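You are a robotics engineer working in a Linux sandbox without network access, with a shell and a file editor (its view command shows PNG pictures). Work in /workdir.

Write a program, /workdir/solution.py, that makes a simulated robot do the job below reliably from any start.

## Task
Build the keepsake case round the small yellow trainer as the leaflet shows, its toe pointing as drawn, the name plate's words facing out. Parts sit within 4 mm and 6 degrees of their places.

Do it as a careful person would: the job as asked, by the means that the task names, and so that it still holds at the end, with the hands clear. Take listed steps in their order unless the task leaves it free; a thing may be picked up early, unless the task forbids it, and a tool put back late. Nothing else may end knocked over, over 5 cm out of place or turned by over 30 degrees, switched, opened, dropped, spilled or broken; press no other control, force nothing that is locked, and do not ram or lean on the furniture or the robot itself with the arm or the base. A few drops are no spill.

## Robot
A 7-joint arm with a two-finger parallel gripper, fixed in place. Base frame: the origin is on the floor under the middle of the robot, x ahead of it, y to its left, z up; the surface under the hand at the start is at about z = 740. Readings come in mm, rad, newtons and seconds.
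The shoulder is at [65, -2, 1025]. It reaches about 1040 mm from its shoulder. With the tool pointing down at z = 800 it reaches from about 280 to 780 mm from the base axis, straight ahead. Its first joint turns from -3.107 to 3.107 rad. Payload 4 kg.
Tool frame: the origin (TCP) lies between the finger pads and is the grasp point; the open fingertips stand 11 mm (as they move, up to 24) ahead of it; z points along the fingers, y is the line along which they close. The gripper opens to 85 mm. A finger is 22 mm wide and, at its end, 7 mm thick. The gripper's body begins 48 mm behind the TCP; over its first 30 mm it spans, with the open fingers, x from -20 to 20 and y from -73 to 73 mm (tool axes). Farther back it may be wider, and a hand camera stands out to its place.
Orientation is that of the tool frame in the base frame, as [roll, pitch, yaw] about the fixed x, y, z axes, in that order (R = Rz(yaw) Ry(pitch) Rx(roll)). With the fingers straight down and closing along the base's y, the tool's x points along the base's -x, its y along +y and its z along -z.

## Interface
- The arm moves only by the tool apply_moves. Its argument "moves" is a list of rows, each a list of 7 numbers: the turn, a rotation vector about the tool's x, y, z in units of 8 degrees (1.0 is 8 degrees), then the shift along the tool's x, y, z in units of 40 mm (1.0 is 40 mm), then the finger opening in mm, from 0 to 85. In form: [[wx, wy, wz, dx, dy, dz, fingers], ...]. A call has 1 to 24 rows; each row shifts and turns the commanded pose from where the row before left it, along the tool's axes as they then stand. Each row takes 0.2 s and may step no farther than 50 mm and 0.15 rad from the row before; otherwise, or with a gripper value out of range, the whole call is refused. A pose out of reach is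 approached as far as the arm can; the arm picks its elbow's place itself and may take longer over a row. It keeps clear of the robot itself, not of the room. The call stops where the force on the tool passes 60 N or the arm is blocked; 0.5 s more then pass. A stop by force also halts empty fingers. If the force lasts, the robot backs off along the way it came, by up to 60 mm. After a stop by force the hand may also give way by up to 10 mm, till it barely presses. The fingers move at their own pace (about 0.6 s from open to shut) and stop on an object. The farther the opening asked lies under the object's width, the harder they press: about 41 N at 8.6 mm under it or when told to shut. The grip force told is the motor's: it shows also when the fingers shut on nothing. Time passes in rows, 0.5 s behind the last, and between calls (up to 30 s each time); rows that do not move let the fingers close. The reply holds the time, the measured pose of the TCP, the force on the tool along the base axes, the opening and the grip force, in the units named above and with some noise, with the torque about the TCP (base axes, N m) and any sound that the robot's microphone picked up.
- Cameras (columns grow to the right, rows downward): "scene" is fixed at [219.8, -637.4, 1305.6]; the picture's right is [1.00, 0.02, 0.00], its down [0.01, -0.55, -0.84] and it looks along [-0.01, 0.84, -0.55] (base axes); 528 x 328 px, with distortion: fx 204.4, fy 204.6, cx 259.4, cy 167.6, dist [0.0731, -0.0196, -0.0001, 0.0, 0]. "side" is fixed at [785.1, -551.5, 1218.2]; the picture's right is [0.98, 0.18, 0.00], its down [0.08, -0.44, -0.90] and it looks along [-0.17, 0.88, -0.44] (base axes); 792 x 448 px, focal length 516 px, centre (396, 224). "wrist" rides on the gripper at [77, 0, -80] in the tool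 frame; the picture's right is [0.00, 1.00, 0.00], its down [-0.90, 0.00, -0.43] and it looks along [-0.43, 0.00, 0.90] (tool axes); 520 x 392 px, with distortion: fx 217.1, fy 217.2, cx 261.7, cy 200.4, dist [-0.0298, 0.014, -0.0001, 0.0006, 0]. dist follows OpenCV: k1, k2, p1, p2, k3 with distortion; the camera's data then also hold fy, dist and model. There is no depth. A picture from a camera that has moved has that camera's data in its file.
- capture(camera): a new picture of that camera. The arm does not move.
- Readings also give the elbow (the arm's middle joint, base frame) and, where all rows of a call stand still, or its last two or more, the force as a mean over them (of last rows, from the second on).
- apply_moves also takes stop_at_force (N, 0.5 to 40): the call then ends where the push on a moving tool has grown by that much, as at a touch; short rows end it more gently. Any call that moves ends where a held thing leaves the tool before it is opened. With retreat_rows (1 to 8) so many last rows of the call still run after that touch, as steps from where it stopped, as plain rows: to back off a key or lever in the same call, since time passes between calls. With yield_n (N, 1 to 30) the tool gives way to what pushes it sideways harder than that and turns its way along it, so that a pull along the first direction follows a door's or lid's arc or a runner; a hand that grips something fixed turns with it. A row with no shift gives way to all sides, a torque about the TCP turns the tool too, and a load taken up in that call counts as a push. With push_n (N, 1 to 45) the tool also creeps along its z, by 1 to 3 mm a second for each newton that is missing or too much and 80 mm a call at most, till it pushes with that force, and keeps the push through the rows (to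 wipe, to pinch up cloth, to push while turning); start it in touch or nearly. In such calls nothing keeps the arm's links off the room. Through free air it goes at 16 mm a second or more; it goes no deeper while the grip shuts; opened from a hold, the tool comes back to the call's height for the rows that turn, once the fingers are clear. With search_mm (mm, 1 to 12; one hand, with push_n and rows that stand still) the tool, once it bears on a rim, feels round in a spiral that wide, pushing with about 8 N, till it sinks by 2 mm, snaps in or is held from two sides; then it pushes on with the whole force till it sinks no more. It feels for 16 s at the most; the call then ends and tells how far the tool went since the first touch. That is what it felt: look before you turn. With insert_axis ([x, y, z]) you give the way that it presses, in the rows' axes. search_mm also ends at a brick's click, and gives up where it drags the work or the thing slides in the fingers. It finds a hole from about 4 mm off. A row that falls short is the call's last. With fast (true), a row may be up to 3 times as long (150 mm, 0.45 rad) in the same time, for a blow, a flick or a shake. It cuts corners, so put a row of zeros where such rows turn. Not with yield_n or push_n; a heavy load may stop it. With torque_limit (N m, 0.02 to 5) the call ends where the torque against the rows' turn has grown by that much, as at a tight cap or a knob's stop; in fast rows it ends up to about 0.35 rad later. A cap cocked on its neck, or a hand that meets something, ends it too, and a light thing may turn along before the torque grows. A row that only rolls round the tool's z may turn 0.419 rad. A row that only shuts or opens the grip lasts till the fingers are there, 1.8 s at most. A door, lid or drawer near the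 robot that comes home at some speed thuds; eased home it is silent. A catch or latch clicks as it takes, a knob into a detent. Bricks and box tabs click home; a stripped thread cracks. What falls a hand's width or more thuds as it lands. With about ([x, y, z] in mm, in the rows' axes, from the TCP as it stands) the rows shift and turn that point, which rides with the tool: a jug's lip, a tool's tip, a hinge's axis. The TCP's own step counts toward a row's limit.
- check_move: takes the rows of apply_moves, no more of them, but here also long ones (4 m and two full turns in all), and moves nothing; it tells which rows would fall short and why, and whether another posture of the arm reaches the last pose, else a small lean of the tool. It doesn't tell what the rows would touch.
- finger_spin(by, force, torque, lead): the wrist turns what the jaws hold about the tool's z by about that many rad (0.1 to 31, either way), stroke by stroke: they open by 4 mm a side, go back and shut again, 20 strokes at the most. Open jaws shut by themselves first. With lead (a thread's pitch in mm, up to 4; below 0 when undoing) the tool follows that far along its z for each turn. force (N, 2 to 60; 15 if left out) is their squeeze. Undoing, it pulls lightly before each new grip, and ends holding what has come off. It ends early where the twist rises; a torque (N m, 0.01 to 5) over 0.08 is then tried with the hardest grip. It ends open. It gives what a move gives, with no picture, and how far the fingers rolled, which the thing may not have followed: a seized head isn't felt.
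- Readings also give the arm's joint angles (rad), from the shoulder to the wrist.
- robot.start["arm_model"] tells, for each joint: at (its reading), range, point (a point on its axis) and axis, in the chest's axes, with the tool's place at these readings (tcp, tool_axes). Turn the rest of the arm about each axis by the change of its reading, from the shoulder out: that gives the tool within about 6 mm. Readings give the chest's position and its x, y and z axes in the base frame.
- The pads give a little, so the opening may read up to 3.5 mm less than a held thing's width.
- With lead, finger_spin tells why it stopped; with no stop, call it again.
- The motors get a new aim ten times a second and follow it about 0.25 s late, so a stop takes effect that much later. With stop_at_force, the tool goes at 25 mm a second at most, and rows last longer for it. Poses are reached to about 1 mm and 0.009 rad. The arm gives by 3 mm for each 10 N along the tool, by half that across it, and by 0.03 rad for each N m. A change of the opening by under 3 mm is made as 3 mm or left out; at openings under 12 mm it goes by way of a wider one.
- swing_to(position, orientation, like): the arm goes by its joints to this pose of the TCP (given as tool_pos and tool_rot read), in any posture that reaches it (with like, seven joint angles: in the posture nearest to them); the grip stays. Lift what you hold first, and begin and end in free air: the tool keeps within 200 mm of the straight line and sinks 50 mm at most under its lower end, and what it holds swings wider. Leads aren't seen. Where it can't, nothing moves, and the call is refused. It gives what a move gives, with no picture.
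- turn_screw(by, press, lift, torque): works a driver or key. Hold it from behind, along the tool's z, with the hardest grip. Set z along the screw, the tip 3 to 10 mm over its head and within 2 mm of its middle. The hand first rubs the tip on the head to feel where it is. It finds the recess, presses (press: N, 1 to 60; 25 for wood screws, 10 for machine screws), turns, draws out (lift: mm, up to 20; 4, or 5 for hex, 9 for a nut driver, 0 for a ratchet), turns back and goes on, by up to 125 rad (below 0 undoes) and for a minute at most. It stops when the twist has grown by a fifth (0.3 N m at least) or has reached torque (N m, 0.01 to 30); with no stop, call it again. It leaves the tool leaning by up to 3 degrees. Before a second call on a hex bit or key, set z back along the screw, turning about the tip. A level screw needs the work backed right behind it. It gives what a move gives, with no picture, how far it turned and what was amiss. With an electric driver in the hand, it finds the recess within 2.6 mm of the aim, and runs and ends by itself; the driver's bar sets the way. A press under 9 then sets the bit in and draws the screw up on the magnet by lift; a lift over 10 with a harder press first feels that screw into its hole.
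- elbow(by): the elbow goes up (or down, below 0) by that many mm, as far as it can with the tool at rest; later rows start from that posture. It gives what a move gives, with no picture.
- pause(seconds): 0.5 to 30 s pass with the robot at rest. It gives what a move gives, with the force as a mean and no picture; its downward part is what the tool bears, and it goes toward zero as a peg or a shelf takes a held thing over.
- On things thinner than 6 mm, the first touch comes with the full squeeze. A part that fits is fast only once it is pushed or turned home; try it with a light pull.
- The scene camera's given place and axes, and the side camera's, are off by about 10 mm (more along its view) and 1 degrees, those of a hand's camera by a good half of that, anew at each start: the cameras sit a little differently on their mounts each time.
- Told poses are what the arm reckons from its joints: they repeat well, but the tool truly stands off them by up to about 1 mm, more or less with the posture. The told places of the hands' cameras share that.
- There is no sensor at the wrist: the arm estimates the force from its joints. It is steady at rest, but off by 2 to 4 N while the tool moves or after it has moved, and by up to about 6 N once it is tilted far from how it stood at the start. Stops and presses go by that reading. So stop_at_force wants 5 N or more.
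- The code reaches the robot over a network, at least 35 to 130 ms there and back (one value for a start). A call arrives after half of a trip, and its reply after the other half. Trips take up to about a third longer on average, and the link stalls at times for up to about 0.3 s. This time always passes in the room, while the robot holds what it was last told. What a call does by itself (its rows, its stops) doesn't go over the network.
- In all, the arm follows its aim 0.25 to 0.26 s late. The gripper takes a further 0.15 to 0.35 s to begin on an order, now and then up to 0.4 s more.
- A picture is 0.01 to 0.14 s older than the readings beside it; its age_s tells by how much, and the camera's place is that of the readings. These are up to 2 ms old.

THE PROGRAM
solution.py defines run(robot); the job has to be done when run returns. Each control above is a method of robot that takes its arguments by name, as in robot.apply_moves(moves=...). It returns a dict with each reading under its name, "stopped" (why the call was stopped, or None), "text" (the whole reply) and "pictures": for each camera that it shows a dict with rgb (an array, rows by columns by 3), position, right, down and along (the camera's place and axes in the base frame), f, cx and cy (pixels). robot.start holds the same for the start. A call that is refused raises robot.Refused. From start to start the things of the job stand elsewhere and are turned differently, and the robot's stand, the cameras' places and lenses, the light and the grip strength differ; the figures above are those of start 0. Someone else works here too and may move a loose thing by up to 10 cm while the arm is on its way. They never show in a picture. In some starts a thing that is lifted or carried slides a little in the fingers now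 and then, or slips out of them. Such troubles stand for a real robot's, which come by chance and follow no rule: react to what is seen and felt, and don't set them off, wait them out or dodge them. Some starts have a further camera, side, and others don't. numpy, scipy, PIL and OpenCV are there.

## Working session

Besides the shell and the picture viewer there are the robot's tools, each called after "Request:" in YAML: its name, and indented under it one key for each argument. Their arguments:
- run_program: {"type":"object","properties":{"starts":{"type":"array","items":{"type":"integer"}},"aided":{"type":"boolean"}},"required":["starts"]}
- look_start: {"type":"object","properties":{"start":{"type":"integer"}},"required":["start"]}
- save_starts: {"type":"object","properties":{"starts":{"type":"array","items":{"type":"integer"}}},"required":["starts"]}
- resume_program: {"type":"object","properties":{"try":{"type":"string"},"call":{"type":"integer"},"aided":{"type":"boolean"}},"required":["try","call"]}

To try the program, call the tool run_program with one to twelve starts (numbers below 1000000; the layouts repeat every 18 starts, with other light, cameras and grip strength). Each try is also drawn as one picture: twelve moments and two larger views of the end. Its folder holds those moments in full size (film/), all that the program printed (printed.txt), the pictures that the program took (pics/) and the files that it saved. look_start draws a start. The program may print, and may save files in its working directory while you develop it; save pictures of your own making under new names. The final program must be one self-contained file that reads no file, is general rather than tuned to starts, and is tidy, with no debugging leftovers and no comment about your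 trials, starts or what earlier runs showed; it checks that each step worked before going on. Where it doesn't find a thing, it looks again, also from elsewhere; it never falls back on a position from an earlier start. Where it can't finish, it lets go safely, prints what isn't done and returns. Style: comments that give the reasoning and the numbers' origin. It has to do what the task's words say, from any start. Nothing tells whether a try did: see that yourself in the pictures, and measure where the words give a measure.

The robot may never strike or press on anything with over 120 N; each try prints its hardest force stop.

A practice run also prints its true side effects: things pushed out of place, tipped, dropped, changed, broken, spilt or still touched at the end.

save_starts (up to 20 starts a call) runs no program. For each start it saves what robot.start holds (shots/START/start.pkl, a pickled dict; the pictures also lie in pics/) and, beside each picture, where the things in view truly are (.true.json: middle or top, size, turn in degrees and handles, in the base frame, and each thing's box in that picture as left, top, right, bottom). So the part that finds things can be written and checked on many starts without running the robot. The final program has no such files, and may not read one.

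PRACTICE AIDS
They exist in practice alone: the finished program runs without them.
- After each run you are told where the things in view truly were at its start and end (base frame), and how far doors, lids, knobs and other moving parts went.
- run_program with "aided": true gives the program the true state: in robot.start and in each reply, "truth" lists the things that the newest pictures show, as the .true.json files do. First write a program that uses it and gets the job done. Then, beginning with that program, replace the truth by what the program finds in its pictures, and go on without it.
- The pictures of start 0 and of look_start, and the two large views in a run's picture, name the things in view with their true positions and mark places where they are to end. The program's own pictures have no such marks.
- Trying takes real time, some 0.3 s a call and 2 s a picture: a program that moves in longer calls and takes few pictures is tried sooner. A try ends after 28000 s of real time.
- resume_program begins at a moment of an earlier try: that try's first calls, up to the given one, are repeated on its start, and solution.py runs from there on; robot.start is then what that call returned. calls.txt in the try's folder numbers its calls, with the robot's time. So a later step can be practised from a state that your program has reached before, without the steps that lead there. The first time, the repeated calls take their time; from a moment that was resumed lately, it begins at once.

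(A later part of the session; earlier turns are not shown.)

```bash
cd /workdir && cat src/c_see.py src/d_search.py src/e_fit.py
```

```text
# --------------------------------------------------------------------------- pictures

class View:
    """A picture of the wrist camera, with the hand as it stood."""

    def __init__(self, picture, tool, opening):
        self.rgb = picture['rgb']
        self.image = self.rgb.astype(np.float32)
        self.tool = tool
        self.focal = np.array([picture['f'], picture.get('fy', picture['f'])])
        self.centre = np.array([picture['cx'], picture['cy']])
        self.dist = picture.get('dist', [0.0] * 5)
        self.in_front = fingers(opening).at(tool)

    def behind(self, solids):
        """The same view, knowing of more that is in the way."""
        view = copy.copy(self)
        view.in_front = self.in_front + solids
        return view

    def pixels(self, points, mount):
        """Where points (..., 3) show; `mount` is the camera's pose in the tool frame."""
        local = carry(inv(self.tool @ mount), points)
        depth = np.maximum(local[..., 2], 1.0)
        x, y = np.clip(local[..., 0] / depth, -2, 2), np.clip(local[..., 1] / depth, -2, 2)
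        k1, k2, p1, p2, k3 = self.dist
        r = x * x + y * y
        gain = 1 + r * (k1 + r * (k2 + r * k3))
        bent = [x * gain + 2 * p1 * x * y + p2 * (r + 2 * x * x),
                y * gain + p1 * (r + 2 * y * y) + 2 * p2 * x * y]
        return np.stack(bent, -1) * self.focal + self.centre

    def eye(self, mount):
        return (self.tool @ mount)[:3, 3]

    def shows(self, points, mount):
        """Which points (n, 3) are in the picture and not behind the fingers."""
        pixels = self.pixels(points, mount)
        inside = ((pixels > 3) & (pixels < np.array(self.rgb.shape[1::-1]) - 4)).all(1)
        inside[inside] = ~self.in_front.hide(self.eye(mount), points[inside], slack=-1.5)
        return inside


def told_mount(picture, tool):
    """The wrist camera's pose in the tool frame as told, which is off by up to some 12 mm."""
    camera = shift(*picture['position'])
    axes = np.column_stack([picture['right'], picture['down'], picture['along']])
    camera[:3, :3] = Rotation.from_matrix(axes).as_matrix()
    return inv(tool) @ camera


def sample(image, pixels):
    """The image's values at pixels (rows, columns, 2), between the pixel centres too."""
    return cv2.remap(image, pixels.astype(np.float32), None, cv2.INTER_CUBIC,
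                     borderMode=cv2.BORDER_REPLICATE)


# --------------------------------------------------------------------------- finding by colour

# Each material's log(red/green) and log(green/blue), less those of the blue-grey table.
MATERIALS = dict(table=(0, 0), white=(0.09, 0.05), pine=(0.17, 0.24), oak=(0.37, 0.37),
                 felt=(-0.06, -0.26), yellow=(0.30, 0.75))


def chroma(view):
    logs = np.log(cv2.GaussianBlur(view.rgb, (0, 0), 0.8).astype(np.float32) + 8)
    return logs[..., :2] - logs[..., 1:]


def table_chroma(views):
    """The light's cast: the table is the least red of the greyish things, and fills much."""
    values = np.concatenate([chroma(view)[:230:2, ::2].reshape(-1, 2) for view in views])
    values = values[np.abs(values[:, 1]) < 0.15]
    return np.median(values[values[:, 0] < np.percentile(values[:, 0], 45)], axis=0)


def materials(view, cast):
    """Each pixel's nearest material, as an index; the first ratio varies half as much."""
    values = np.minimum(chroma(view) - cast, (1.0, 0.75))[:, :, None]
    return (((values - np.array(list(MATERIALS.values()))) * (2, 1)) ** 2).sum(3).argmin(2)


def ring(x0, x1, y0, y1, z, grow=0.0, count=8):
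    """Points along the sides of a level rectangle that is grown by `grow`."""
    x0, x1, y0, y1 = x0 - grow, x1 + grow, y0 - grow, y1 + grow
    along = (np.arange(count) + 0.5) / count
    return ([(x0 + (x1 - x0) * t, y, z) for t in along for y in (y0, y1)]
            + [(x, y0 + (y1 - y0) * t, z) for t in along for x in (x0, x1)])


def search(marks, views, mount, cast, middle, radius, yaws, cell):
    """The upright pose within `radius` of `middle` at which most marks show their colour.

    Marks are groups of (materials, points of the thing). Returns the pose and the share of
    points that agree, each group counting the same and a point that isn't shown as 0.3.
    """
    extent = max(np.linalg.norm(np.array(points)[:, :2], axis=1).max() for _, points in marks)
    inner, border = int(radius / cell), int(extent / cell) + 1
    ticks = cell * np.arange(-inner - border, inner + border + 1.0)
    labels = [materials(view, cast) for view in views]

    def level(z):
        """For each material, the share of the views that show it at this height."""
        points = np.stack(np.broadcast_arrays(ticks[:, None], ticks, z), -1).reshape(-1, 3) + middle
        votes = np.zeros((len(MATERIALS), len(points)), np.float32)
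        for view, label in zip(views, labels):
            shown = np.flatnonzero(view.shows(points, mount))
            column, row = np.round(view.pixels(points[shown], mount)).astype(int).T
            votes[label[row, column], shown] += 1
        return votes.reshape(-1, len(ticks), len(ticks))

    levels = {z: level(z) for z in {point[2] for _, points in marks for point in points}}
    layers = []
    for names, points in marks:
        wanted = [list(MATERIALS).index(name) for name in names.split()]
        for z in {point[2] for point in points}:
            total = levels[z].sum(0)
            share = np.where(total > 0, levels[z][wanted].sum(0) / np.maximum(total, 1), 0.3)
            layers.append(((share / len(points) / len(marks)).astype(np.float32),
                           [point for point in points if point[2] == z]))
    size, best = 2 * inner + 1, (None, -1.0)
    for yaw in yaws:
        score = np.zeros((size, size), np.float32)
        for layer, points in layers:
            for i, j in np.round(carry(turn(z=yaw), points)[:, :2] / cell).astype(int) + border:
                score += layer[i:i + size, j:j + size]
        score = cv2.GaussianBlur(score, (0, 0), 1.0)
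        i, j = np.unravel_index(score.argmax(), score.shape)
        if score[i, j] > best[1]:
            best = shift(*middle) @ shift(cell * (i - inner), cell * (j - inner)) @ turn(z=yaw), score[i, j]
    return best


# --------------------------------------------------------------------------- measuring by edges

class Trace:
    """A model's edges as points in one view, and how sharp the picture is across each."""

    PITCH = 0.25  # pixels between the samples across an edge

    def __init__(self, view, mount, edges, solids, reach):
        lengths = np.linalg.norm(edges[:, 1] - edges[:, 0], axis=1)
        counts = np.clip(lengths / 3, 2, 24).astype(int)
        which = np.repeat(np.arange(len(edges)), counts)
        share = np.concatenate([(np.arange(count) + 1) / (count + 1) for count in counts])
        ways = (edges[:, 1] - edges[:, 0])[which]
        points = edges[which, 0] + share[:, None] * ways
        pixels = view.pixels(points, mount)
        along = view.pixels(points + ways / lengths[which, None], mount) - pixels
        scale = np.linalg.norm(along, axis=1)
        shown = view.shows(points, mount) & ~solids.hide(view.eye(mount), points) & (scale > 0.15)
        self.view, self.points, self.pixels = view, points[shown], pixels[shown]
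        self.which = which[shown]
        along = along[shown] / scale[shown, None]
        self.across = np.column_stack([along[:, 1], -along[:, 0]])
        self.offsets = np.arange(-reach, reach + self.PITCH / 2, self.PITCH)
        self.strength = np.zeros((len(self.points), len(self.offsets)), np.float32)
        if shown.any():
            # The change of colour over 1.5 pixels, three lines side by side against the grain.
            spots = np.arange(-reach - 0.75, reach + 0.75 + self.PITCH / 2, self.PITCH)
            lines = self.pixels[:, None] + spots[:, None] * self.across[:, None]
            colour = sum(sample(view.image, lines + side * along[:, None]) for side in (-1, 0, 1)) / 3
            self.strength = np.linalg.norm(colour[:, 6:] - colour[:, :-6], axis=2)

    def slopes(self, frame, mount):
        """Pixels across each edge for a unit of step() of the thing in `frame`, and of the mount."""
        moved = [self.view.pixels(carry(frame @ step(unit) @ inv(frame), self.points), mount)
                 for unit in 0.01 * np.eye(6)]
        moved += [self.view.pixels(self.points, mount @ step(unit)) for unit in 0.01 * np.eye(6)]
        return ((np.array(moved) - self.pixels) * self.across).sum(2).T / 0.01

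    def nearest(self, least):
        """For each point, the offset of the best edge, nearer ones preferred, and if there is one."""
        g, rows = self.strength, np.arange(len(self.points))
        peak = (g[:, 1:-1] >= g[:, :-2]) & (g[:, 1:-1] > g[:, 2:]) & (g[:, 1:-1] > least)
        nearness = 1 / (1 + (2 * self.offsets[1:-1] / self.offsets[-1]) ** 2)
        k = (peak * np.sqrt(g[:, 1:-1]) * nearness).argmax(1) + 1
        a, b, c = g[rows, k - 1], g[rows, k], g[rows, k + 1]
        return self.offsets[k] + self.PITCH * (a - c) / np.minimum(2 * (a - 2 * b + c), -1e-6), peak.any(1)


class Fit:
    """Moves a model until its edges lie on those in the views.

    It is free to move by step() in `frame`, about as far as the six `spread` values say (0: not
    at all). With `hunt`, every place within that many spreads is tried before it is refined.
    """

    LEAST = 9.0   # the weakest change of colour that counts as an edge; the grain makes about 4
    NOISE = 0.6   # pixels; more than an edge point's scatter, as neighbours share their errors

    def __init__(self, edges, solids, pose, others, views, mount, frame, spread,
                 hunt=0.0, reaches=(3, 2, 1.5, 1.5), mount_spread=(0,) * 6):
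        self.model, self.others, self.views = (edges, solids), others, views
        self.start, self.start_mount, self.frame = pose, mount, frame
        self.spread = np.r_[spread, mount_spread].astype(float)
        self.change = np.zeros(12)
        if hunt:
            self.hunt(hunt)
        for reach in reaches:
            self.refine(reach)
        traces = self.traces(1.5)
        found = [trace.nearest(self.LEAST) for trace in traces]
        self.hits = np.concatenate([there & (np.abs(offset) < 0.8) for offset, there in found])
        self.which = np.concatenate([trace.which for trace in traces])
        self.support = self.hits.sum() / max(len(self.hits), 12)
        # A model that is off along its length still finds its long edges, so those along its x and
        # along its y are also counted apart. Edges under 8 mm are too short to be told apart.
        spans = np.abs(edges[:, 1] - edges[:, 0])[self.which]
        groups = [self.hits[(spans.argmax(1) == way) & (spans.max(1) > 8)] for way in (0, 1)]
        self.weakest = min([self.support] + [group.mean() for group in groups if len(group) >= 10])

    @property
    def pose(self):
        return self.frame @ step(self.change[:6]) @ inv(self.frame) @ self.start

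    @property
    def mount(self):
        return self.start_mount @ step(self.change[6:])

    def traces(self, reach):
        edges, solids = self.model
        return [Trace(view, self.mount, carry(self.pose, edges), solids.at(self.pose) + self.others, reach)
                for view in self.views]

    def slopes(self, traces):
        frame = self.frame @ step(self.change[:6])
        return np.concatenate([trace.slopes(frame, self.mount) for trace in traces])

    def hunt(self, spreads):
        """Try a grid, about a pixel fine, over the three freedoms that move the edges most."""
        slopes = self.slopes(self.traces(1))
        if len(slopes) < 6:
            return
        sweep = np.sqrt((slopes ** 2).mean(0)) * self.spread * spreads
        free = [k for k in np.argsort(-sweep)[:3] if sweep[k] > 0]
        grid = np.array(list(itertools.product(*[
            np.linspace(-1, 1, 2 * int(min(sweep[k], 15)) + 3) * self.spread[k] * spreads for k in free])))
        reach = int(min(np.abs(slopes[:, free]).dot(grid[-1]).max(), 60)) + 2
        strength = np.concatenate([trace.strength for trace in self.traces(reach)])
        strength = strength / (strength + 2 * self.LEAST)   # a faint edge counts nearly like a bold one
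        score = -0.002 * len(slopes) * ((grid / self.spread[free]) ** 2).sum(1)
        for slope, profile in zip(slopes[:, free], strength):
            spots = np.round((grid @ slope + reach) / Trace.PITCH).astype(int)
            score += profile[np.clip(spots, 0, len(profile) - 1)]
        self.change[free] = grid[score.argmax()]

    def refine(self, reach):
        """Least squares on the edges found within `reach` pixels, stray ones weighted down."""
        traces = self.traces(reach)
        offsets, there = map(np.concatenate, zip(*[trace.nearest(self.LEAST) for trace in traces]))
        free = self.spread > 0
        slopes, offsets = self.slopes(traces)[there][:, free], offsets[there]
        prior, change = self.spread[free] ** -2, np.zeros(free.sum())
        for _ in range(5):
            weight = self.NOISE ** -2 / (1 + ((offsets - slopes @ change) / (reach / 3)) ** 2)
            normal = slopes.T @ (slopes * weight[:, None]) + np.diag(prior)
            change = np.linalg.solve(normal, slopes.T @ (weight * offsets) - prior * self.change[free])
        self.change[free] += change
        self.doubt = np.zeros(12)
        self.doubt[free] = np.sqrt(np.diag(np.linalg.inv(normal)))
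```

```bash
cd /workdir && cat src/f_things.py
```

```text
# --------------------------------------------------------------------------- the kit

def path(*points):
    """The edges from point to point."""
    return np.array(list(zip(points, points[1:])), float)


def outline(x0, x1, y0, y1, z):
    return path((x0, y0, z), (x1, y0, z), (x1, y1, z), (x0, y1, z), (x0, y0, z))


def uprights(spots, z0, z1):
    return np.array([((x, y, z0), (x, y, z1)) for x, y in spots], float)


def box_edges(x0, x1, y0, y1, z0, z1):
    return np.concatenate([outline(x0, x1, y0, y1, z1), outline(x0, x1, y0, y1, z0),
                           uprights(itertools.product((x0, x1), (y0, y1)), z0, z1)])


class Shape:
    """What a thing looks like and what room it takes, in its own frame.

    `spread` is how far it usually stands from where it is expected (a step() about its foot),
    `enough` the share of its edges that shows it to be there, `marks` as for search(), `twins`
    the turns that leave it looking much the same, though it isn't.
    """

    def __init__(self, edges, solids, spread, enough=0.55, marks=None, twins=(), glass=False):
        self.edges, self.solids, self.spread = np.concatenate(edges), solids, spread
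        self.enough, self.marks, self.twins, self.glass = enough, marks, twins, glass
        self.foot = shift(z=solids.heights[0])


# All sizes were measured in wrist pictures of the kit. The case's frame has its origin in the
# middle of the felt on the base's top, the plate's slot towards -y. A part's is in its top.
TABLE, TRAY, FLOOR = 740.0, 749.0, 760.0   # heights of the table, both trays and the base's top
FELT, RIM, LID_TOP = (-98, 98, -40, 40), (-129.7, 129.7, -87.8, 66.5), (-128, 128, -65, 65)
POST_HEIGHT, PEG = 102.0, 13.0
NOT_OAK = 'table white pine felt yellow'

BASE = Shape(
    [outline(*FELT, 1.3), outline(-30.5, 30.5, -78.1, -74.4, 0), outline(*RIM, 0)]
    + [outline(x - 4.8, x + 4.8, y - 4.8, y + 4.8, 0) for x in (-113, 113) for y in (-50, 50)],
    Boxes.of((*RIM, -20, 0)), (1.5, 1.5, 0.4, 0, 0, 0.5), twins=[180],
    marks=[('felt', ring(*FELT, 0, -6)), ('oak', ring(*FELT, 0, 6)),
           ('oak', ring(*RIM, 0, -6)), (NOT_OAK, ring(*RIM, -20, 8))])

# A post has grooves in its +x and +y faces, 3.8 mm wide with a mouth of 6.6 mm at the top.
GROOVES = np.concatenate([path((-3.3, 9, 0), (-3.3, 3, 0), (3.3, 3, 0), (3.3, 9, 0)),
                          path((9, -3.3, 0), (3, -3.3, 0), (3, 3.3, 0), (9, 3.3, 0)),
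                          uprights([(-1.9, 9), (1.9, 9), (9, -1.9), (9, 1.9)], -POST_HEIGHT, -10)])
POST = Shape(
    [GROOVES, path((-3.3, 9, 0), (-9, 9, 0), (-9, -9, 0), (9, -9, 0), (9, -3.3, 0)),
     path((3.3, 9, 0), (9, 9, 0), (9, 3.3, 0)), box_edges(-9, 9, -9, 9, -POST_HEIGHT, 0)[4:]],
    Boxes.of((-9, 9, -9, 9, -POST_HEIGHT, 0), (-4.5, 4.5, -4.5, 4.5, -POST_HEIGHT - PEG, -POST_HEIGHT)),
    (1.5, 1.5, 0.3, 0, 0, 1.5), twins=[90, 180, 270])

# The back wall is a 4 mm board between two such posts, its felt and grooves towards -y.
WALL_ENDS = shift(x=-113) @ turn(z=-90), shift(x=113) @ turn(z=180)
WALL_BOARD = (-104, 104, -2, 2, -POST_HEIGHT, -2)
WALL = Shape(
    [box_edges(*WALL_BOARD)[:8:2]] + [carry(end, POST.edges) for end in WALL_ENDS],
    Boxes.of(WALL_BOARD) + POST.solids.at(WALL_ENDS[0]) + POST.solids.at(WALL_ENDS[1]),
    (1.5, 1.5, 0.3, 0, 0, 0.5), twins=[180])


def slab(length, height, **more):
    """A 3 mm sheet on its edge; between the rails of its holder it leans by 2 degrees or so."""
    span = (-length / 2, length / 2, -1.5, 1.5, -height, 0)
    return Shape([box_edges(*span)], Boxes.of(span), (2, 0.4, 0.3, 1.5, 0, 0.3), **more)


SHORT_PANE, LONG_PANE = slab(90, 100, enough=0.45, glass=True), slab(216, 100, enough=0.45, glass=True)
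PLATE = slab(60, 30)

# The lid may lie with one side on the board, tilted by some 4 degrees.
LID = Shape(
    [outline(*LID_TOP, -20), outline(-29.5, 29.5, -6.5, 6.5, -0.7)],
    Boxes.of((*LID_TOP, -36, -20), (-30, 30, -7, 7, -20, 0)), (2, 2, 2, 2, 2, 1),
    marks=[('oak', ring(*LID_TOP, -20, -7)), ('oak', ring(*LID_TOP, -20, -35)),
           (NOT_OAK, ring(*LID_TOP, -20, 14))])

# The trainer's origin is under the middle of its sole, its toe towards +x. Its edges are the seams
# between yellow and white: the toe cap, the sole's sides, the eyelet strips and the heel patch.
TRAINER = Shape(
    [path((41, 19, 33.5), (50, 11, 34), (56, 2, 34.5), (57.5, -4, 34.5), (56, -11, 34.5),
          (50, -18, 34), (41, -24, 33.5)),
     path((-54, 22, 20), (-30, 21, 19), (-10, 22, 16), (10, 25, 14), (28, 27, 13), (45, 23, 12)),
     path((-54, -22, 20), (-30, -19, 19), (-5, -21, 15.5), (15, -26, 14), (32, -29, 13), (46, -27.5, 12))]
    + [path((-22, 13 * side, 65), (-21, 20.5 * side, 64), (0, 19.5 * side, 53), (16, 18.5 * side, 44.5),
            (22, 16 * side, 41), (23, 8 * side, 41)) for side in (-1, 1)]
    + [path((-56.5, 22 * side, 22), (-56.5, 22 * side, 47)) for side in (-1, 1)],
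    Boxes.of((-80, -22, -19, 19, 0, 62), (-22, 10, -18, 18, 0, 44), (10, 70, -20, 15, 0, 30),
             (-84, -76, -8, 8, 0, 73)),
    (2, 2, 0.4, 0, 0, 1.5), twins=[180],
    marks=[('yellow', [(x, y, 36) for x in (-40, -20, 0, 20) for y in (-23, 23)] + [(34, y, 36) for y in (-14, 0, 14)]),
           ('white', [(68, y, 26) for y in (-12, 0, 12)] + [(76, 0, 26)]),
           ('white pine', [(x, 0, 52) for x in (-10, 0, 10)]),
           ('pine table oak felt', ring(-84, 84, -32, 32, 26, 14, 4))])

# The rack holds the wall and the panes, the board the posts and the plate; the trainer stands on it.
RACK_TOP, BOARD_TOP = (-145, 145, -100, 100), (-135, 135, -150, 150)
RACK = Shape(
    [outline(*RACK_TOP, 0)],
    Boxes.of((*RACK_TOP, -9, 0), *[(x - 13, x + 13, 57, 83, 0, 16) for x in (-113, 113)],
             *[(x - half, x + half, y + 2 * side, y + 8 * side, 0, 18)
               for x, y, half in ((0, 0, 70), (-70, -70, 30), (70, -70, 30)) for side in (-1, 1)]),
    (2, 2, 0.3, 0, 0, 0.7),
    marks=[('pine white', ring(*RACK_TOP, 0, -7)), ('pine white', ring(*RACK_TOP, 0, -50)),
           ('table white oak', ring(*RACK_TOP, 0, 7))])
BOARD = Shape(
    [outline(*BOARD_TOP, 0)],
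    Boxes.of((*BOARD_TOP, -9, 0), *[(x - 13, x + 13, -88, -62, 0, 16) for x in (-105, -45)],
             *[(-95, -55, -128 + 2 * side, -128 + 8 * side, 0, 9) for side in (-1, 1)]),
    (2, 2, 0.3, 0, 0, 0.7),
    marks=[('pine oak', ring(*BOARD_TOP, 0, -7)), ('pine', ring(*BOARD_TOP, 0, -25)),
           ('table white oak', ring(*BOARD_TOP, 0, 7))])

# The leaflet's origin is the middle of its foot; it leans back (+y) by 25 degrees.
LEAFLET = Shape(
    [carry(turn(x=-25), path((-210, 0, 292), (-210, 0, 0), (210, 0, 0), (210, 0, 292)))],
    Boxes.of((-212, 212, -3, 6, 0, 295)).at(turn(x=-25)), (3, 3, 0, 0, 0, 1), enough=0.0,
    marks=[('white', [(x, 3, 6) for x in range(-200, 201, 25)]),
           ('table pine oak', [(x, -10, 6) for x in range(-200, 201, 25)]),
           ('white', [(x, 0.466 * z, z) for x in (-200, 200) for z in (30, 70)]),
           ('table pine oak', [(x, 0.466 * z, z) for x in (-224, 224) for z in (30, 70)])])


class Thing:
    """A thing and where it is: `local` is its pose on its `bearer`, which it moves with.

    A thing that stands by itself has no bearer; `level` is the height of its origin then.
    """

    def __init__(self, name, shape, level=None, marks=()):
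        self.name, self.shape, self.level, self.marks = name, shape, level, list(marks)
        self.bearer = self.local = None

    @property
    def pose(self):
        return self.local if self.bearer is None else self.bearer.pose @ self.local

    def put(self, pose, bearer=None):
        self.bearer, self.local = bearer, pose if bearer is None else inv(bearer.pose) @ pose


class Part(Thing):
    """A thing that goes into the case.

    `places` are the poses in the case that are equally right, `entry` is how deep it goes in.
    `holder` and `home` say where the kit keeps it.
    """

    def __init__(self, name, shape, places, entry, grips, holder=None, home=None, level=None):
        super().__init__(name, shape, level)
        self.places, self.entry, self.grips = places, entry, grips
        self.holder, self.home = holder, home
        self.grip = self.place = None   # as chosen by Job.plan()
        self.taken_from = None          # the pose and the bearer before it was last picked up
        self.as_gripped = None          # how it looked in the fingers before it was lifted


class Grip:
    """The tool's pose on a part, for a point of the part that is to lie 11 mm behind the tips."""

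    def __init__(self, point, heading, lean, width, cost, slope=0.0):
        self.width, self.cost = width, cost
        self.pose = (shift(*point) @ turn(y=slope) @ pointing_down(heading, lean)
                     @ shift(z=11 - fingertip(width)))
        self.opening = min(width + 22, 78)

    def holds(self, gap):
        """Whether the fingers are on the part; the pads may give by 3.5 mm, empty they read under 1."""
        return max(self.width - 3.5, 1.0) < gap < self.width + 2


def edge_grips(width, offsets):
    """From above, 25 mm down a top edge. Upright and central is best: the part can't swing then."""
    return [Grip((x, 0, -25), heading, lean, width, abs(lean) / 10 + abs(x) / 15)
            for x in offsets for heading in (0, 180) for lean in range(-40, 21, 10)]


POST_GRIPS = [Grip((0, 0, -22), heading, lean, 18, abs(lean) / 10)
              for heading in (0, 90, 180, 270) for lean in range(-40, 21, 10)]
# The case leaves no room to take the trainer by its sides, so the heel's wall is pinched. That
# wall is 7 mm thick and slopes by 7 degrees; with the pads along it, the trainer hangs level.
TRAINER_GRIPS = [Grip((-76.5, 0, 55), heading, lean, 7, abs(lean) / 8, slope=7)
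                 for heading in (90, 270) for lean in range(-30, 21, 10)]
# The slot is 25 mm from the long pane, too near for the fingers' links: the plate goes by its ends.
PLATE_GRIPS = [Grip((0, y, -5), heading, lean, 60, abs(lean) / 15 + abs(y) / 6)
               for y in (0, -4) for heading in (90, 270) for lean in range(-25, 26, 5)]
# The lid's handle is taken across or by its ends, whichever lets the tool lean out to reach it.
LID_GRIPS = [Grip((0, 0, -3 - 3 * (abs(lean) < 25)), heading, lean, width, abs(lean) / 15 + width / 60)
             for heading, width in ((0, 14), (90, 60), (180, 14), (270, 60)) for lean in range(-50, 21, 10)]


def kit():
    """The base, the trays and the leaflet; and the parts in the leaflet's order."""
    base, leaflet = Thing('base', BASE, FLOOR), Thing('leaflet', LEAFLET, TABLE)
    # What stands on a tray at the start tells which way round it is.
    rack = Thing('rack', RACK, TRAY, [('oak felt', [(x, 70, 70) for x in range(-113, 114, 28)])])
    board = Thing('board', BOARD, TRAY, [('oak', [(x, -75, z) for x in (-105, -45) for z in (50, 90)])])

    def either_way(pose):
        return [pose, pose @ turn(z=180)]

    def pane(name, shape, place, home):
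        return Part(name, shape, either_way(place), POST_HEIGHT, edge_grips(3, (0, -15, 15)), rack, home)

    def post(name, place, x):
        return Part(name, POST, [place], PEG, POST_GRIPS, board, shift(x, -75, 118))

    parts = [
        Part('back wall', WALL, [shift(0, 50, POST_HEIGHT)], PEG, edge_grips(4, (0, -15, 15)),
             rack, shift(0, 70, 118)),
        post('left post', shift(-113, -50, POST_HEIGHT), -105),
        post('right post', shift(113, -50, POST_HEIGHT) @ turn(z=90), -45),
        Part('trainer', TRAINER, [shift(0.7, 0.7, 1)], 20, TRAINER_GRIPS, level=TRAY),
        pane('left pane', SHORT_PANE, shift(-113, 0, 100) @ turn(z=90), shift(-70, -70, 100)),
        pane('right pane', SHORT_PANE, shift(113, 0, 100) @ turn(z=90), shift(70, -70, 100)),
        pane('long pane', LONG_PANE, shift(0, -50, 100), shift(0, 0, 100)),
        Part('name plate', PLATE, [shift(0, -76.25, 22)], 8, PLATE_GRIPS, board, shift(-75, -128, 30)),
        Part('lid', LID, either_way(shift(z=128)), 10, LID_GRIPS, level=TRAY + 36)]
    return [base, rack, board, leaflet], parts
```

```bash
cd /workdir && cat src/g_bench.py
```

```text
# --------------------------------------------------------------------------- getting about

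class Bench:
    """The arm among the things: what it sees of them, and the ways that keep clear of them."""

    TOP = Boxes.of((-1500, 1500, -1500, 1500, TABLE - 50, TABLE))

    def __init__(self, robot):
        self.robot, self.arm = robot, Arm(robot)
        self.mount = told_mount(robot.start['pictures']['wrist'], self.arm.pose)
        self.cast = None
        others, self.parts = kit()
        self.base, self.rack, self.board, self.leaflet = others
        self.things = others + self.parts

    @property
    def held(self):
        return next((part for part in self.parts if part.bearer is self.arm), None)

    def solids(self, but=(), opaque=False):
        """The boxes of all that is known and not in the hand."""
        return sum((thing.shape.solids.at(thing.pose) for thing in self.things
                    if thing.local is not None and thing.bearer is not self.arm and thing not in but
                    and not (opaque and thing.shape.glass)), Boxes())

    def load(self):
        """The hand with what it holds, in the tool frame."""
        held = self.held
        return hand(self.arm.gap) + (held.shape.solids.at(held.local) if held else Boxes())

    @property
    def safe(self):
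        """The height above which only the leaflet is in the way, wherever things are moved to."""
        return max([TRAY + 118] + [part.pose[2, 3] for part in self.parts if part.bearer is self.base]) + 25

    # ---- ways

    def column(self, pose, load, height):
        """Poses up from `pose` till `load` is above `height`; they bend in where the reach ends."""
        poses, rise = [pose], height - load.at(pose).heights[0]
        count = max(0, int(np.ceil(rise / 25)))
        inward = turn(z=self.arm.bearing(pose[:3, 3]))[:3, 0] * -3
        for _ in range(count):
            pose = shift(z=rise / count) @ pose
            while self.arm.spare_reach(pose) < min(8, self.arm.spare_reach(shift(*inward) @ pose)):
                pose = shift(*inward) @ pose
            poses.append(pose)
        return poses

    def swing_room(self, postures, load):
        """The least gap on a swing by the joints through these postures."""
        solids = self.solids() + self.TOP
        return min(load.at(self.arm.forward(joints)[0]).gap(solids)
                   for one, two in zip(postures, postures[1:])
                   for joints in np.linspace(one, two, 3 + int(np.abs(two - one).max() / 0.06)))

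    def travel(self, goal):
        """Straight up, over everything and straight down to `goal`, feeling for a touch there."""
        load = self.load()
        self.checked(self.arm.line(*self.column(self.arm.aim, load, self.safe + 10)[1:]))
        down = self.column(goal, load, self.safe + 10)[::-1]
        ends = [self.arm.aim, down[0]]
        postures = [np.array(self.arm.reading['joint angles']), self.arm.posture(down[0])]
        # A swing bulges and sags; if the plain one comes near anything, go higher and further in.
        routes = []
        for rise, inward in ((0, 0), (40, 40), (80, 100), (140, 180)):
            stops = [shift(*turn(z=self.arm.bearing(end[:3, 3]))[:2, 0] * -min(
                inward, np.linalg.norm(end[:2, 3]) - 400), rise) @ end for end in ends if rise]
            joints = [self.arm.posture(stop) for stop in stops] + postures[1:]
            routes.append((self.swing_room(postures[:1] + joints, load), stops + ends[1:], joints))
            if routes[-1][0] >= min([22] + [load.at(end).gap(self.solids()) - 4 for end in ends]):
                break
        room, stops, joints = max(routes, key=lambda route: route[0])
        if room < 4:
            raise Trouble('there is no clear way for the hand')
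        for stop, posture in zip(stops, joints):
            self.checked(self.arm.swing(stop, posture))
        self.checked(self.arm.line(*down[1:], stop_at_force=10))

    def checked(self, stopped):
        """For a move through what should be free air."""
        held = self.held
        if held and ('left the tool' in (stopped or '') or not held.grip.holds(self.arm.gap)):
            note('slipped', held, six_of(held.pose), six_of(held.taken_from[0]))
            held.put(*held.taken_from)
            raise Trouble(f'the {held.name} slipped out of the fingers')
        if stopped:
            raise Trouble(f'the arm was stopped on its way ({stopped})')

    # ---- pictures

    def shoot(self):
        """A picture at rest, as it may be 0.14 s older than the arm's reading."""
        self.arm.rest_a_moment()
        return View(self.robot.capture(camera='wrist')['pictures']['wrist'], self.arm.pose, self.arm.gap)

    def past_the_load(self, view):
        held = self.held
        return view.behind(held.shape.solids.at(held.pose)) if held and not held.shape.glass else view

    def gaze(self):
        """The camera's best line of sight past the fingers and what they hold, in the tool frame."""
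        # The fingers fill the picture's lower part; the rest is centred 10 degrees off the tool's z.
        lines = np.array([turn(y=out)[:3, :3] @ turn(x=aside)[:3, 2] for out, aside in (
            (-10, 0), (-3, 0), (4, 0), (10, 0), (-10, 40), (-10, -40))])
        held, eye = self.held, self.mount[:3, 3]
        if held is None:
            return lines[0]
        return lines[held.shape.solids.at(held.local).hide(eye, eye + 300 * lines, slack=-8).argmin()]

    def look_at(self, point, headings, lean=0.0, higher=0.0):
        """A view of a point from over everything, from the nearest pose to those asked for."""
        load, solids, options, gaze = self.load(), self.solids(), [], self.gaze()
        for heading, aside, out, more in itertools.product(
                headings, (0, -25, 25, -50, 50), (0, 15, 30, 45, 60), (0, 40, 80)):
            pose = pointing_down(heading + aside, lean - out)
            sight = pose[:3, :3] @ gaze
            pose[:3, 3] = point - pose[:3, :3] @ self.mount[:3, 3]
            back = (self.safe + 10 + higher + more - load.at(pose).heights[0]) / -sight[2]
            pose[:3, 3] -= back * sight
            roll = abs(self.arm.roll(pose))
            if self.arm.spare_reach(pose) > 10 and roll < 140 and 0 < back < 700:
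                options.append((abs(aside) / 25 + out / 15 + more / 40 + roll / 200, pose))
        for _, pose in sorted(options, key=lambda option: option[0]):
            if load.at(pose).gap(solids) > 25:
                self.travel(pose)
                return self.past_the_load(self.shoot())
        raise Trouble('there is no place to look from')

    def look_round(self, point, higher=0.0):
        """Two views of a point, from sides at right angles."""
        return [self.look_at(point, [self.arm.bearing(point) + side], higher=higher) for side in (-45, 45)]

    # ---- finding things

    def fit(self, thing, views, pose=None, hunt=3.0, **options):
        pose, shape = thing.pose if pose is None else pose, thing.shape
        options.setdefault('spread', shape.spread)
        fit = Fit(shape.edges, shape.solids, pose, self.solids([thing], opaque=True), views, self.mount,
                  pose @ shape.foot, hunt=hunt, **options)
        fit.good = fit.support >= shape.enough and fit.weakest >= 0.6 * shape.enough
        return fit

    def spot(self, thing, views, middle, radius, marks=()):
        """A loose thing's rough pose by its colours, and how well they agree."""
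        marks, middle = thing.shape.marks + list(marks), np.r_[middle[:2], thing.level]
        pose, _ = search(marks, views, self.mount, self.cast, middle, radius, range(0, 360, 5), 5)
        return search(marks, views, self.mount, self.cast, pose[:3, 3], 16, yaw_of(pose) + np.arange(-6, 7), 2)

    def settle(self, thing, views, pose, hunt=5.0):
        """The best fit near a rough pose, or near one of its twins if that is clearly better."""
        fits = [self.fit(thing, views, self.fit(thing, views, pose @ turn(z=angle), hunt).pose, hunt - 3)
                for angle in (0, *thing.shape.twins)]
        note('twins', thing.name, [round(float(fit.support), 2) for fit in fits])
        return max(fits, key=lambda fit: fit.support + 0.1 * (fit is fits[0]))

    def confirm(self, thing, views):
        """Whether the base or a tray is about where it was; if so, it is measured afresh."""
        fit = self.fit(thing, views)
        note('confirm', thing, fit)
        if fit.good:
            thing.put(shift(*fit.pose[:2, 3], thing.level) @ turn(z=yaw_of(fit.pose)))
        return fit.good

    def survey(self):
        """Find everything: first from high up, then, with the camera's mount known, exactly."""
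        loose = [thing for thing in self.things if thing.level]
        views = []
        # A view takes in some 100 degrees; the later rounds look further out and from elsewhere.
        for bearings, radius in (((70, 45, 20, -5), 400), ((95, -30, -55), 400), ((-15, 10, 35, 60), 500)):
            for bearing in bearings:
                self.travel(turn(z=bearing) @ shift(radius, 0, 1130) @ pointing_down(0, -35))
                views.append(self.shoot())
            self.cast = table_chroma(views)
            middle = np.mean([view.tool[:2, 3] for view in views], axis=0) * 1.6
            found = {thing: self.spot(thing, views, middle, 560, thing.marks) for thing in loose}
            missing = [thing.name for thing in loose if found[thing][1] < 0.6]
            note('survey', {t.name: (six_of(p)[[0, 1, 5]].round(), round(float(s), 2)) for t, (p, s) in found.items()})
            if not missing:
                break
        else:
            raise Trouble(f'not found: {", ".join(missing)}')
        for thing in loose:
            thing.put(found[thing][0])
        for part in self.parts:
            if part.holder:
                part.put(part.holder.pose @ part.home, part.holder)
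        views += self.calibrate(views)
        for thing in loose[1:]:
            fit = self.settle(thing, views, self.spot(thing, views, thing.pose[:3, 3], 40, thing.marks)[0])
            note('settled', thing, fit)
            thing.put(fit.pose)

    def calibrate(self, far_views):
        """Measure the base and the camera's mount together, from four sides; returns those views.

        Turned about the base, an error of the mount moves round with the hand, and so shows.
        """
        point = self.base.pose[:3, 3]
        views = [self.look_at(point, [self.arm.bearing(point) + side]) for side in (-130, -45, 45, 130)]
        free = dict(spread=(10, 10, 0, 0, 0, 3), mount_spread=(6, 6, 6, 0.7, 0.7, 0.7))
        others = self.solids([self.base], opaque=True)
        # The felt comes first, as its bold outline can be caught from far off.
        felt = Fit(BASE.edges[:4], BASE.solids, self.base.pose, others, views + far_views, self.mount,
                   self.base.pose, reaches=(24, 16, 10, 6, 3), **free)
        fit = max((Fit(BASE.edges, BASE.solids, pose, others, views + far_views, felt.mount, pose, **free)
                   for pose in (felt.pose, felt.pose @ turn(z=180))), key=lambda fit: fit.support)
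        note('calibrated', self.base, fit, six_of(inv(self.mount) @ fit.mount))
        if fit.support < 0.8:
            raise Trouble('the views of the base do not agree')
        self.mount = fit.mount
        self.base.put(fit.pose)
        return views

    def find_again(self, thing):
        """Look for a loose thing that isn't where it was; it may have been moved by 100 mm."""
        point = thing.pose[:3, 3]
        views = []
        for higher, radius in ((80, 140), (180, 300)):
            views += self.look_round(point, higher)
            pose, _ = self.spot(thing, views, point, radius)
            if thing.shape in (RACK, BOARD) and abs(wrap(yaw_of(pose) - yaw_of(thing.pose))) > 90:
                pose = pose @ turn(z=180)
            fit = self.settle(thing, views, pose)
            note('found again', thing, fit)
            if fit.good:
                return thing.put(fit.pose)
        raise Trouble(f'the {thing.name} is not to be found')
```

```bash
cd /workdir && cat src/h_job.py
```

```text
# --------------------------------------------------------------------------- the job

class Job(Bench):
    """Takes each part from where it stands to its place in the case."""

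    LIFT = 28.0    # out of a holder, whose rails are 18 mm high, with room to spare
    HOVER = 12.0   # over the point where a part begins to go in
    # A hole draws a part in from about 1.3 mm off, so these offsets cover nearly 4 mm all round.
    NUDGES = [(0, 0)] + [turn(z=360 * k / count)[:2, 0] * radius
                         for radius, count in ((1.3, 6), (2.6, 10)) for k in range(count)]

    # ---- choosing a grip

    def costs(self, part, cases):
        """The (grip, place) pairs, and how awkward each is for the arm with the case at `cases`."""
        pairs = list(itertools.product([part.grip] if part is self.held else part.grips, part.places))
        taking = [grip.cost + (0 if part is self.held else self.arm.strain(part.pose @ grip.pose, self.LIFT))
                  for grip, _ in pairs]
        tools = cases[..., None, :, :] @ np.array([place @ grip.pose for grip, place in pairs])
        return pairs, taking + self.arm.strain(tools, part.entry + self.HOVER)

    def plan(self, part):
        """Choose a grip and a place, minding the room round the hand at both ends."""
        solids, best, choice = self.solids([part]) + self.TOP, np.inf, None
        pairs, costs = self.costs(part, self.base.pose)
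        for k in np.argsort(costs):
            if costs[k] >= best:
                break
            grip, place = pairs[k]
            shape = hand(grip.opening) + fingers(grip.width)
            ends = [self.base.pose @ place] + ([] if part is self.held else [part.pose])
            room = min(shape.at(pose).gap(solids, 15) for end in ends
                       for pose in self.column(end @ grip.pose, shape, self.safe))
            if room > 1.5 and costs[k] + 12 / room < best:
                best, choice = costs[k] + 12 / room, pairs[k]
        if choice is None:
            raise Trouble(f'no grip on the {part.name} is both within reach and clear')
        part.grip, part.place = choice
        note('plan', part, round(float(best), 1), six_of(part.grip.pose))

    def handy_case(self):
        """Where the base should stand for all its places to be well within reach."""
        case = self.base.pose
        outward = turn(z=self.arm.bearing(case[:3, 3]))[:3, :3]
        grid = np.arange(-120, 61, 6), np.arange(-30, 31, 15), np.arange(-32, 33, 4)
        moves = np.array(list(itertools.product(*grid)))

        def moved(move):
            return shift(*outward @ (*move[:2], 0)) @ case @ turn(z=move[2])

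        cases = np.array([moved(move) for move in moves])
        # A cost of 4 is still easy. A slide may end a step of the grid short, so those count too.
        strain = sum(np.clip(self.costs(part, cases)[1].min(1) - 4, 0, 100) for part in self.parts
                     if part.bearer is not self.base and part is not self.held)
        strain = maximum_filter(strain.reshape([len(ticks) for ticks in grid]), (3, 1, 3)).ravel()
        # Beyond 5 cm or 30 degrees the base would count as out of place: only as a last resort.
        way, yaw = np.hypot(moves[:, 0], moves[:, 1]), np.abs(moves[:, 2])
        effort = (way + yaw > 0) + way / 60 + yaw / 40 + 20 * ((way > 44) | (yaw > 26))
        solids = self.solids([self.base] + [part for part in self.parts if part.bearer is self.base])
        for move in moves[np.argsort(strain + effort)]:
            if not move.any() or min(BASE.solids.at(moved(move * share)).gap(solids) for share in (1, 0.5)) > 6:
                return moved(move)

    # ---- taking

    def locate(self, part):
        """Measure a part where it stands, after making sure of what it stands in; returns the views."""
        for _ in range(3):
            if part.holder and part.bearer is part.holder:
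                part.put(part.holder.pose @ part.home, part.holder)
            point, yaw = part.shape.solids.at(part.pose).middle[0], yaw_of(part.pose)
            if part.bearer is None:
                views = self.look_round(point)
            else:
                views = [self.look_at(point, [yaw - 90, yaw + 90], -45 if part.shape is PLATE else 0)]
            if part.bearer is None or self.confirm(part.bearer, views):
                fit = self.settle(part, views, part.pose, 3)
                note('located', part, fit)
                if fit.good:
                    part.put(fit.pose, part.bearer)
                    if part.shape is PLATE and self.faces_back(part, views[0]):
                        part.put(part.pose @ turn(z=180), part.bearer)
                    return views
            self.find_again(part.bearer or part)
        raise Trouble(f'the {part.name} is not where the kit keeps it')

    def faces_back(self, plate, view):
        """Whether the words are on the plate's +y side: they stand on grey, its back is bare brass."""
        side = np.sign(carry(inv(plate.pose), view.eye(self.mount))[1])
        face = [[(x, 1.5 * side, z) for x in range(-20, 21, 2)] for z in range(-15, -6, 2)]
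        yellow = np.median(sample(chroma(view), view.pixels(carry(plate.pose, face), self.mount))[..., 1])
        note('brass', side, round(float(yellow - self.cast[1]), 2), carry(inv(plate.pose), view.eye(self.mount)))
        return False and (yellow - self.cast[1] > 0.8) == (side < 0)

    def upright(self, part):
        """A part's pose once the pads have squared it: a leaning sheet stands up on its foot."""
        if part.shape is LID:
            return part.pose
        foot = part.pose @ part.shape.foot
        return shift(*foot[:3, 3]) @ turn(z=yaw_of(foot)) @ inv(part.shape.foot)

    def pick(self, part):
        """Take a part by the planned grip and lift it clear of what it stood in."""
        arm = self.arm
        views = self.locate(part)
        self.plan(part)
        grip, shape = part.grip, hand(part.grip.opening)
        above = part.shape.solids.at(part.pose).heights[1] + 15
        arm.fingers(grip.opening)
        self.travel(self.column(self.upright(part) @ grip.pose, shape, above)[-1])
        # A last look, from close by: it may have been moved while the arm was on its way.
        view = self.shoot()
        fit = self.fit(part, views + [view], hunt=0)
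        near = self.fit(part, [view], fit.pose, hunt=0)
        note('before the grip', part, fit, near)
        if not (fit.good and near.support > 0.8 * part.shape.enough):
            raise Trouble(f'the {part.name} is no longer where it was seen')
        part.put(fit.pose, part.bearer)
        self.checked(arm.line(*self.column(self.upright(part) @ grip.pose, shape, above)[::-1],
                              speed=40, stop_at_force=8))
        arm.fingers(max(0, grip.width - 15))
        arm.rest_a_moment()
        gap = arm.gap
        if not grip.holds(gap):
            arm.fingers(grip.opening)
            raise Trouble(f'the fingers shut to {gap} mm on the {part.name}')
        part.taken_from = self.upright(part), part.bearer
        # The pads centre the part and square it; only in their plane does it stay as it stood.
        off = six_of(inv(arm.pose) @ self.upright(part) @ grip.pose) * (1, 0, 1, 0, 1, 0)
        part.put(arm.pose @ step(off) @ inv(grip.pose), arm)
        fit = self.in_hand(part, self.shoot())
        part.as_gripped = fit.change[:6] if fit.support > 0.6 else np.zeros(6)
        note('gripped', part, gap, off, fit)
        self.checked(arm.line(shift(z=self.LIFT) @ arm.aim, speed=30))

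    # ---- placing

    def in_hand(self, part, view):
        """Fit a held part: it can slide and turn in the plane of the pads."""
        frame = view.tool @ shift(z=fingertip(part.grip.width) - 11)
        return Fit(part.shape.edges, part.shape.solids, view.tool @ part.local, Boxes(), [view], self.mount,
                   frame, (3, 0.3, 3, 0.3, 3, 0.3), hunt=4)

    def follow_slide(self, part, view):
        """Allow for a slide in the fingers. Set against the fit at the grip, the model's errors cancel."""
        fit = self.in_hand(part, view)
        slide = (fit.change[:6] - part.as_gripped) * (1, 0, 1, 0, 1, 0)
        note('in hand', part, slide, fit)
        # The camera sees a pane edge-on and the trainer squashed: those are left to touch.
        if part.shape.glass or part.shape is TRAINER or fit.support < 0.6:
            return False
        if not (np.abs(slide) > 1 + 2 * fit.doubt[:6]).any():
            return False
        note('SLID', part, slide)
        part.put(fit.frame @ step(slide) @ inv(fit.frame) @ part.pose, self.arm)
        return True

    def goal(self, part, rise=0.0):
        """The tool's pose that holds a part `rise` over its place."""
        return shift(z=rise) @ self.base.pose @ part.place @ inv(part.local)

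    def height(self, part):
        """How far a part is above its place."""
        return part.pose[2, 3] - (self.base.pose @ part.place)[2, 3]

    def see_case(self, sides=(-90, 90)):
        """A view of the case from over its middle, in which it is measured or from which it is sought."""
        for _ in range(2):
            view = self.look_at(self.base.pose[:3, 3], yaw_of(self.base.pose) + np.array(sides))
            if self.confirm(self.base, [view]):
                return view
            self.find_again(self.base)
        raise Trouble('the case is not seen')

    def hover(self, part):
        """Bring a part over its place, and see there that the case and the part are as believed."""
        if part.shape is LID:   # it will hide the whole case
            self.see_case((0, 90, 180, 270))
        for _ in range(4):
            self.plan(part)
            self.travel(self.goal(part, part.entry + self.HOVER))
            view = self.shoot()
            self.checked(None)
            self.follow_slide(part, view)
            if part.shape is LID or self.confirm(self.base, [self.past_the_load(view)]):
                return
            self.find_again(self.base)
        raise Trouble('the case is not seen from over its place')

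    def lower(self, goal, speed):
        """Move a held part till it is there or meets something; the reading is up to 4 N off."""
        self.arm.line(goal, speed=speed, stop_at_force=9)
        self.checked(None)

    def insert(self, part):
        """Lower a part till it is home; where it lands on a rim, try again a little to the side."""
        arm = self.arm
        # Halfway between the rim and home, which leaves room for a slide that wasn't seen.
        inside = min(part.entry / 2, 12)
        rise = part.entry + 6
        for nudge in self.NUDGES:
            aside = shift(*nudge)
            self.lower(aside @ self.goal(part, rise), 15)
            arm.rest_a_moment()
            # The joints stop a little short of their aim, and stay so on the way down.
            aside = shift(*(arm.aim - arm.pose)[:2, 3] * 0.7) @ aside
            self.lower(aside @ self.goal(part, part.entry - 7), 8)
            note('entry', part, nudge, self.height(part), arm.force)
            if not arm.reading['stopped'] or self.height(part) < inside:
                # 2 mm beyond its place the arm presses with about 3 N.
                self.lower(aside @ self.goal(part, -2), 20 if part.entry > 20 else 8)
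                note('home', part, self.height(part), arm.force)
                if self.height(part) < inside:
                    return
            rise = max(rise, min(self.height(part) + 4, part.entry + self.HOVER))
            self.checked(arm.line(shift(z=rise - self.height(part)) @ arm.aim, speed=20))
        raise Trouble(f'the {part.name} does not go in')

    def draw_case_near(self, wall):
        """Slide the base by its wall, still in the hand, where some of its places are hard to reach."""
        move = self.handy_case() @ inv(self.base.pose)
        note('handy', six_of(inv(self.base.pose) @ move @ self.base.pose))
        if not np.allclose(move, np.eye(4)):
            self.arm.line(move @ self.arm.aim, speed=15, stop_at_force=20)
            case = wall.pose @ inv(wall.place)
            self.base.put(shift(*case[:2, 3], FLOOR) @ turn(z=yaw_of(case)))

    def release(self, part, pose, bearer):
        """Let go of a part that rests at `pose`, and rise clear of it."""
        arm = self.arm
        part.put(pose, bearer)
        arm.fingers(part.grip.width + 12)
        clear = part.shape.solids.at(pose).heights[1] + 25
        self.checked(arm.line(*self.column(arm.aim, self.load(), clear)[1:], speed=50))

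    def verify(self, part):
        """See that a part sits in its place, with a millimetre and two degrees to spare."""
        views = []
        for sides in ((-90, 90), (0, 180)):
            views.append(self.see_case(sides))
            fit = self.fit(part, views)
            off = six_of(inv(part.pose) @ fit.pose)
            note('placed', part, fit, off)
            if fit.good and np.linalg.norm(off[:3]) < 3 and np.linalg.norm(off[3:]) < 4:
                return
        if fit.good:
            part.put(fit.pose, self.base)
        raise Trouble(f'the {part.name} is not seen in its place')

    def put_back(self):
        """Set what is in the hand down where it was taken from."""
        part = self.held
        pose, bearer = part.taken_from
        self.travel(shift(z=self.LIFT) @ pose @ inv(part.local))
        self.lower(shift(z=-2) @ pose @ inv(part.local), 10)
        self.release(part, pose, bearer)

    def build_in(self, part, attempts=6):
        """One step of the leaflet; after a trouble it goes on from whatever state things are in."""
        for attempt in range(attempts):
            try:
                # What failed twice in one grip gets a new one.
                if self.held and attempt % 2 == 0:
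                    self.put_back()
                if not self.held:
                    self.pick(part)
                self.hover(part)
                self.insert(part)
                if part.shape is WALL:
                    self.draw_case_near(part)
                self.release(part, self.base.pose @ part.place, self.base)
                return self.verify(part)
            except Trouble as trouble:
                print(f'Trouble with the {part.name}: {trouble}.')
        raise Trouble(f'the {part.name} could not be put in')

    def stand_clear(self):
        """Leave nothing in the hand, and the hand above everything."""
        try:
            if self.held:
                self.put_back()
            self.arm.line(*self.column(self.arm.aim, self.load(), self.safe + 10)[1:])
        except Trouble as trouble:
            print(f'While clearing up: {trouble}.')


def run(robot):
    job = Job(robot)
    to_do = list(job.parts)
    try:
        job.survey()
        while to_do:
            job.build_in(to_do[0])
            to_do.pop(0)
        print('The case is built.')
    except Trouble as trouble:
        print(f'Stopped: {trouble}. Not in place: {", ".join(part.name for part in to_do)}.')
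    job.stand_clear()
```

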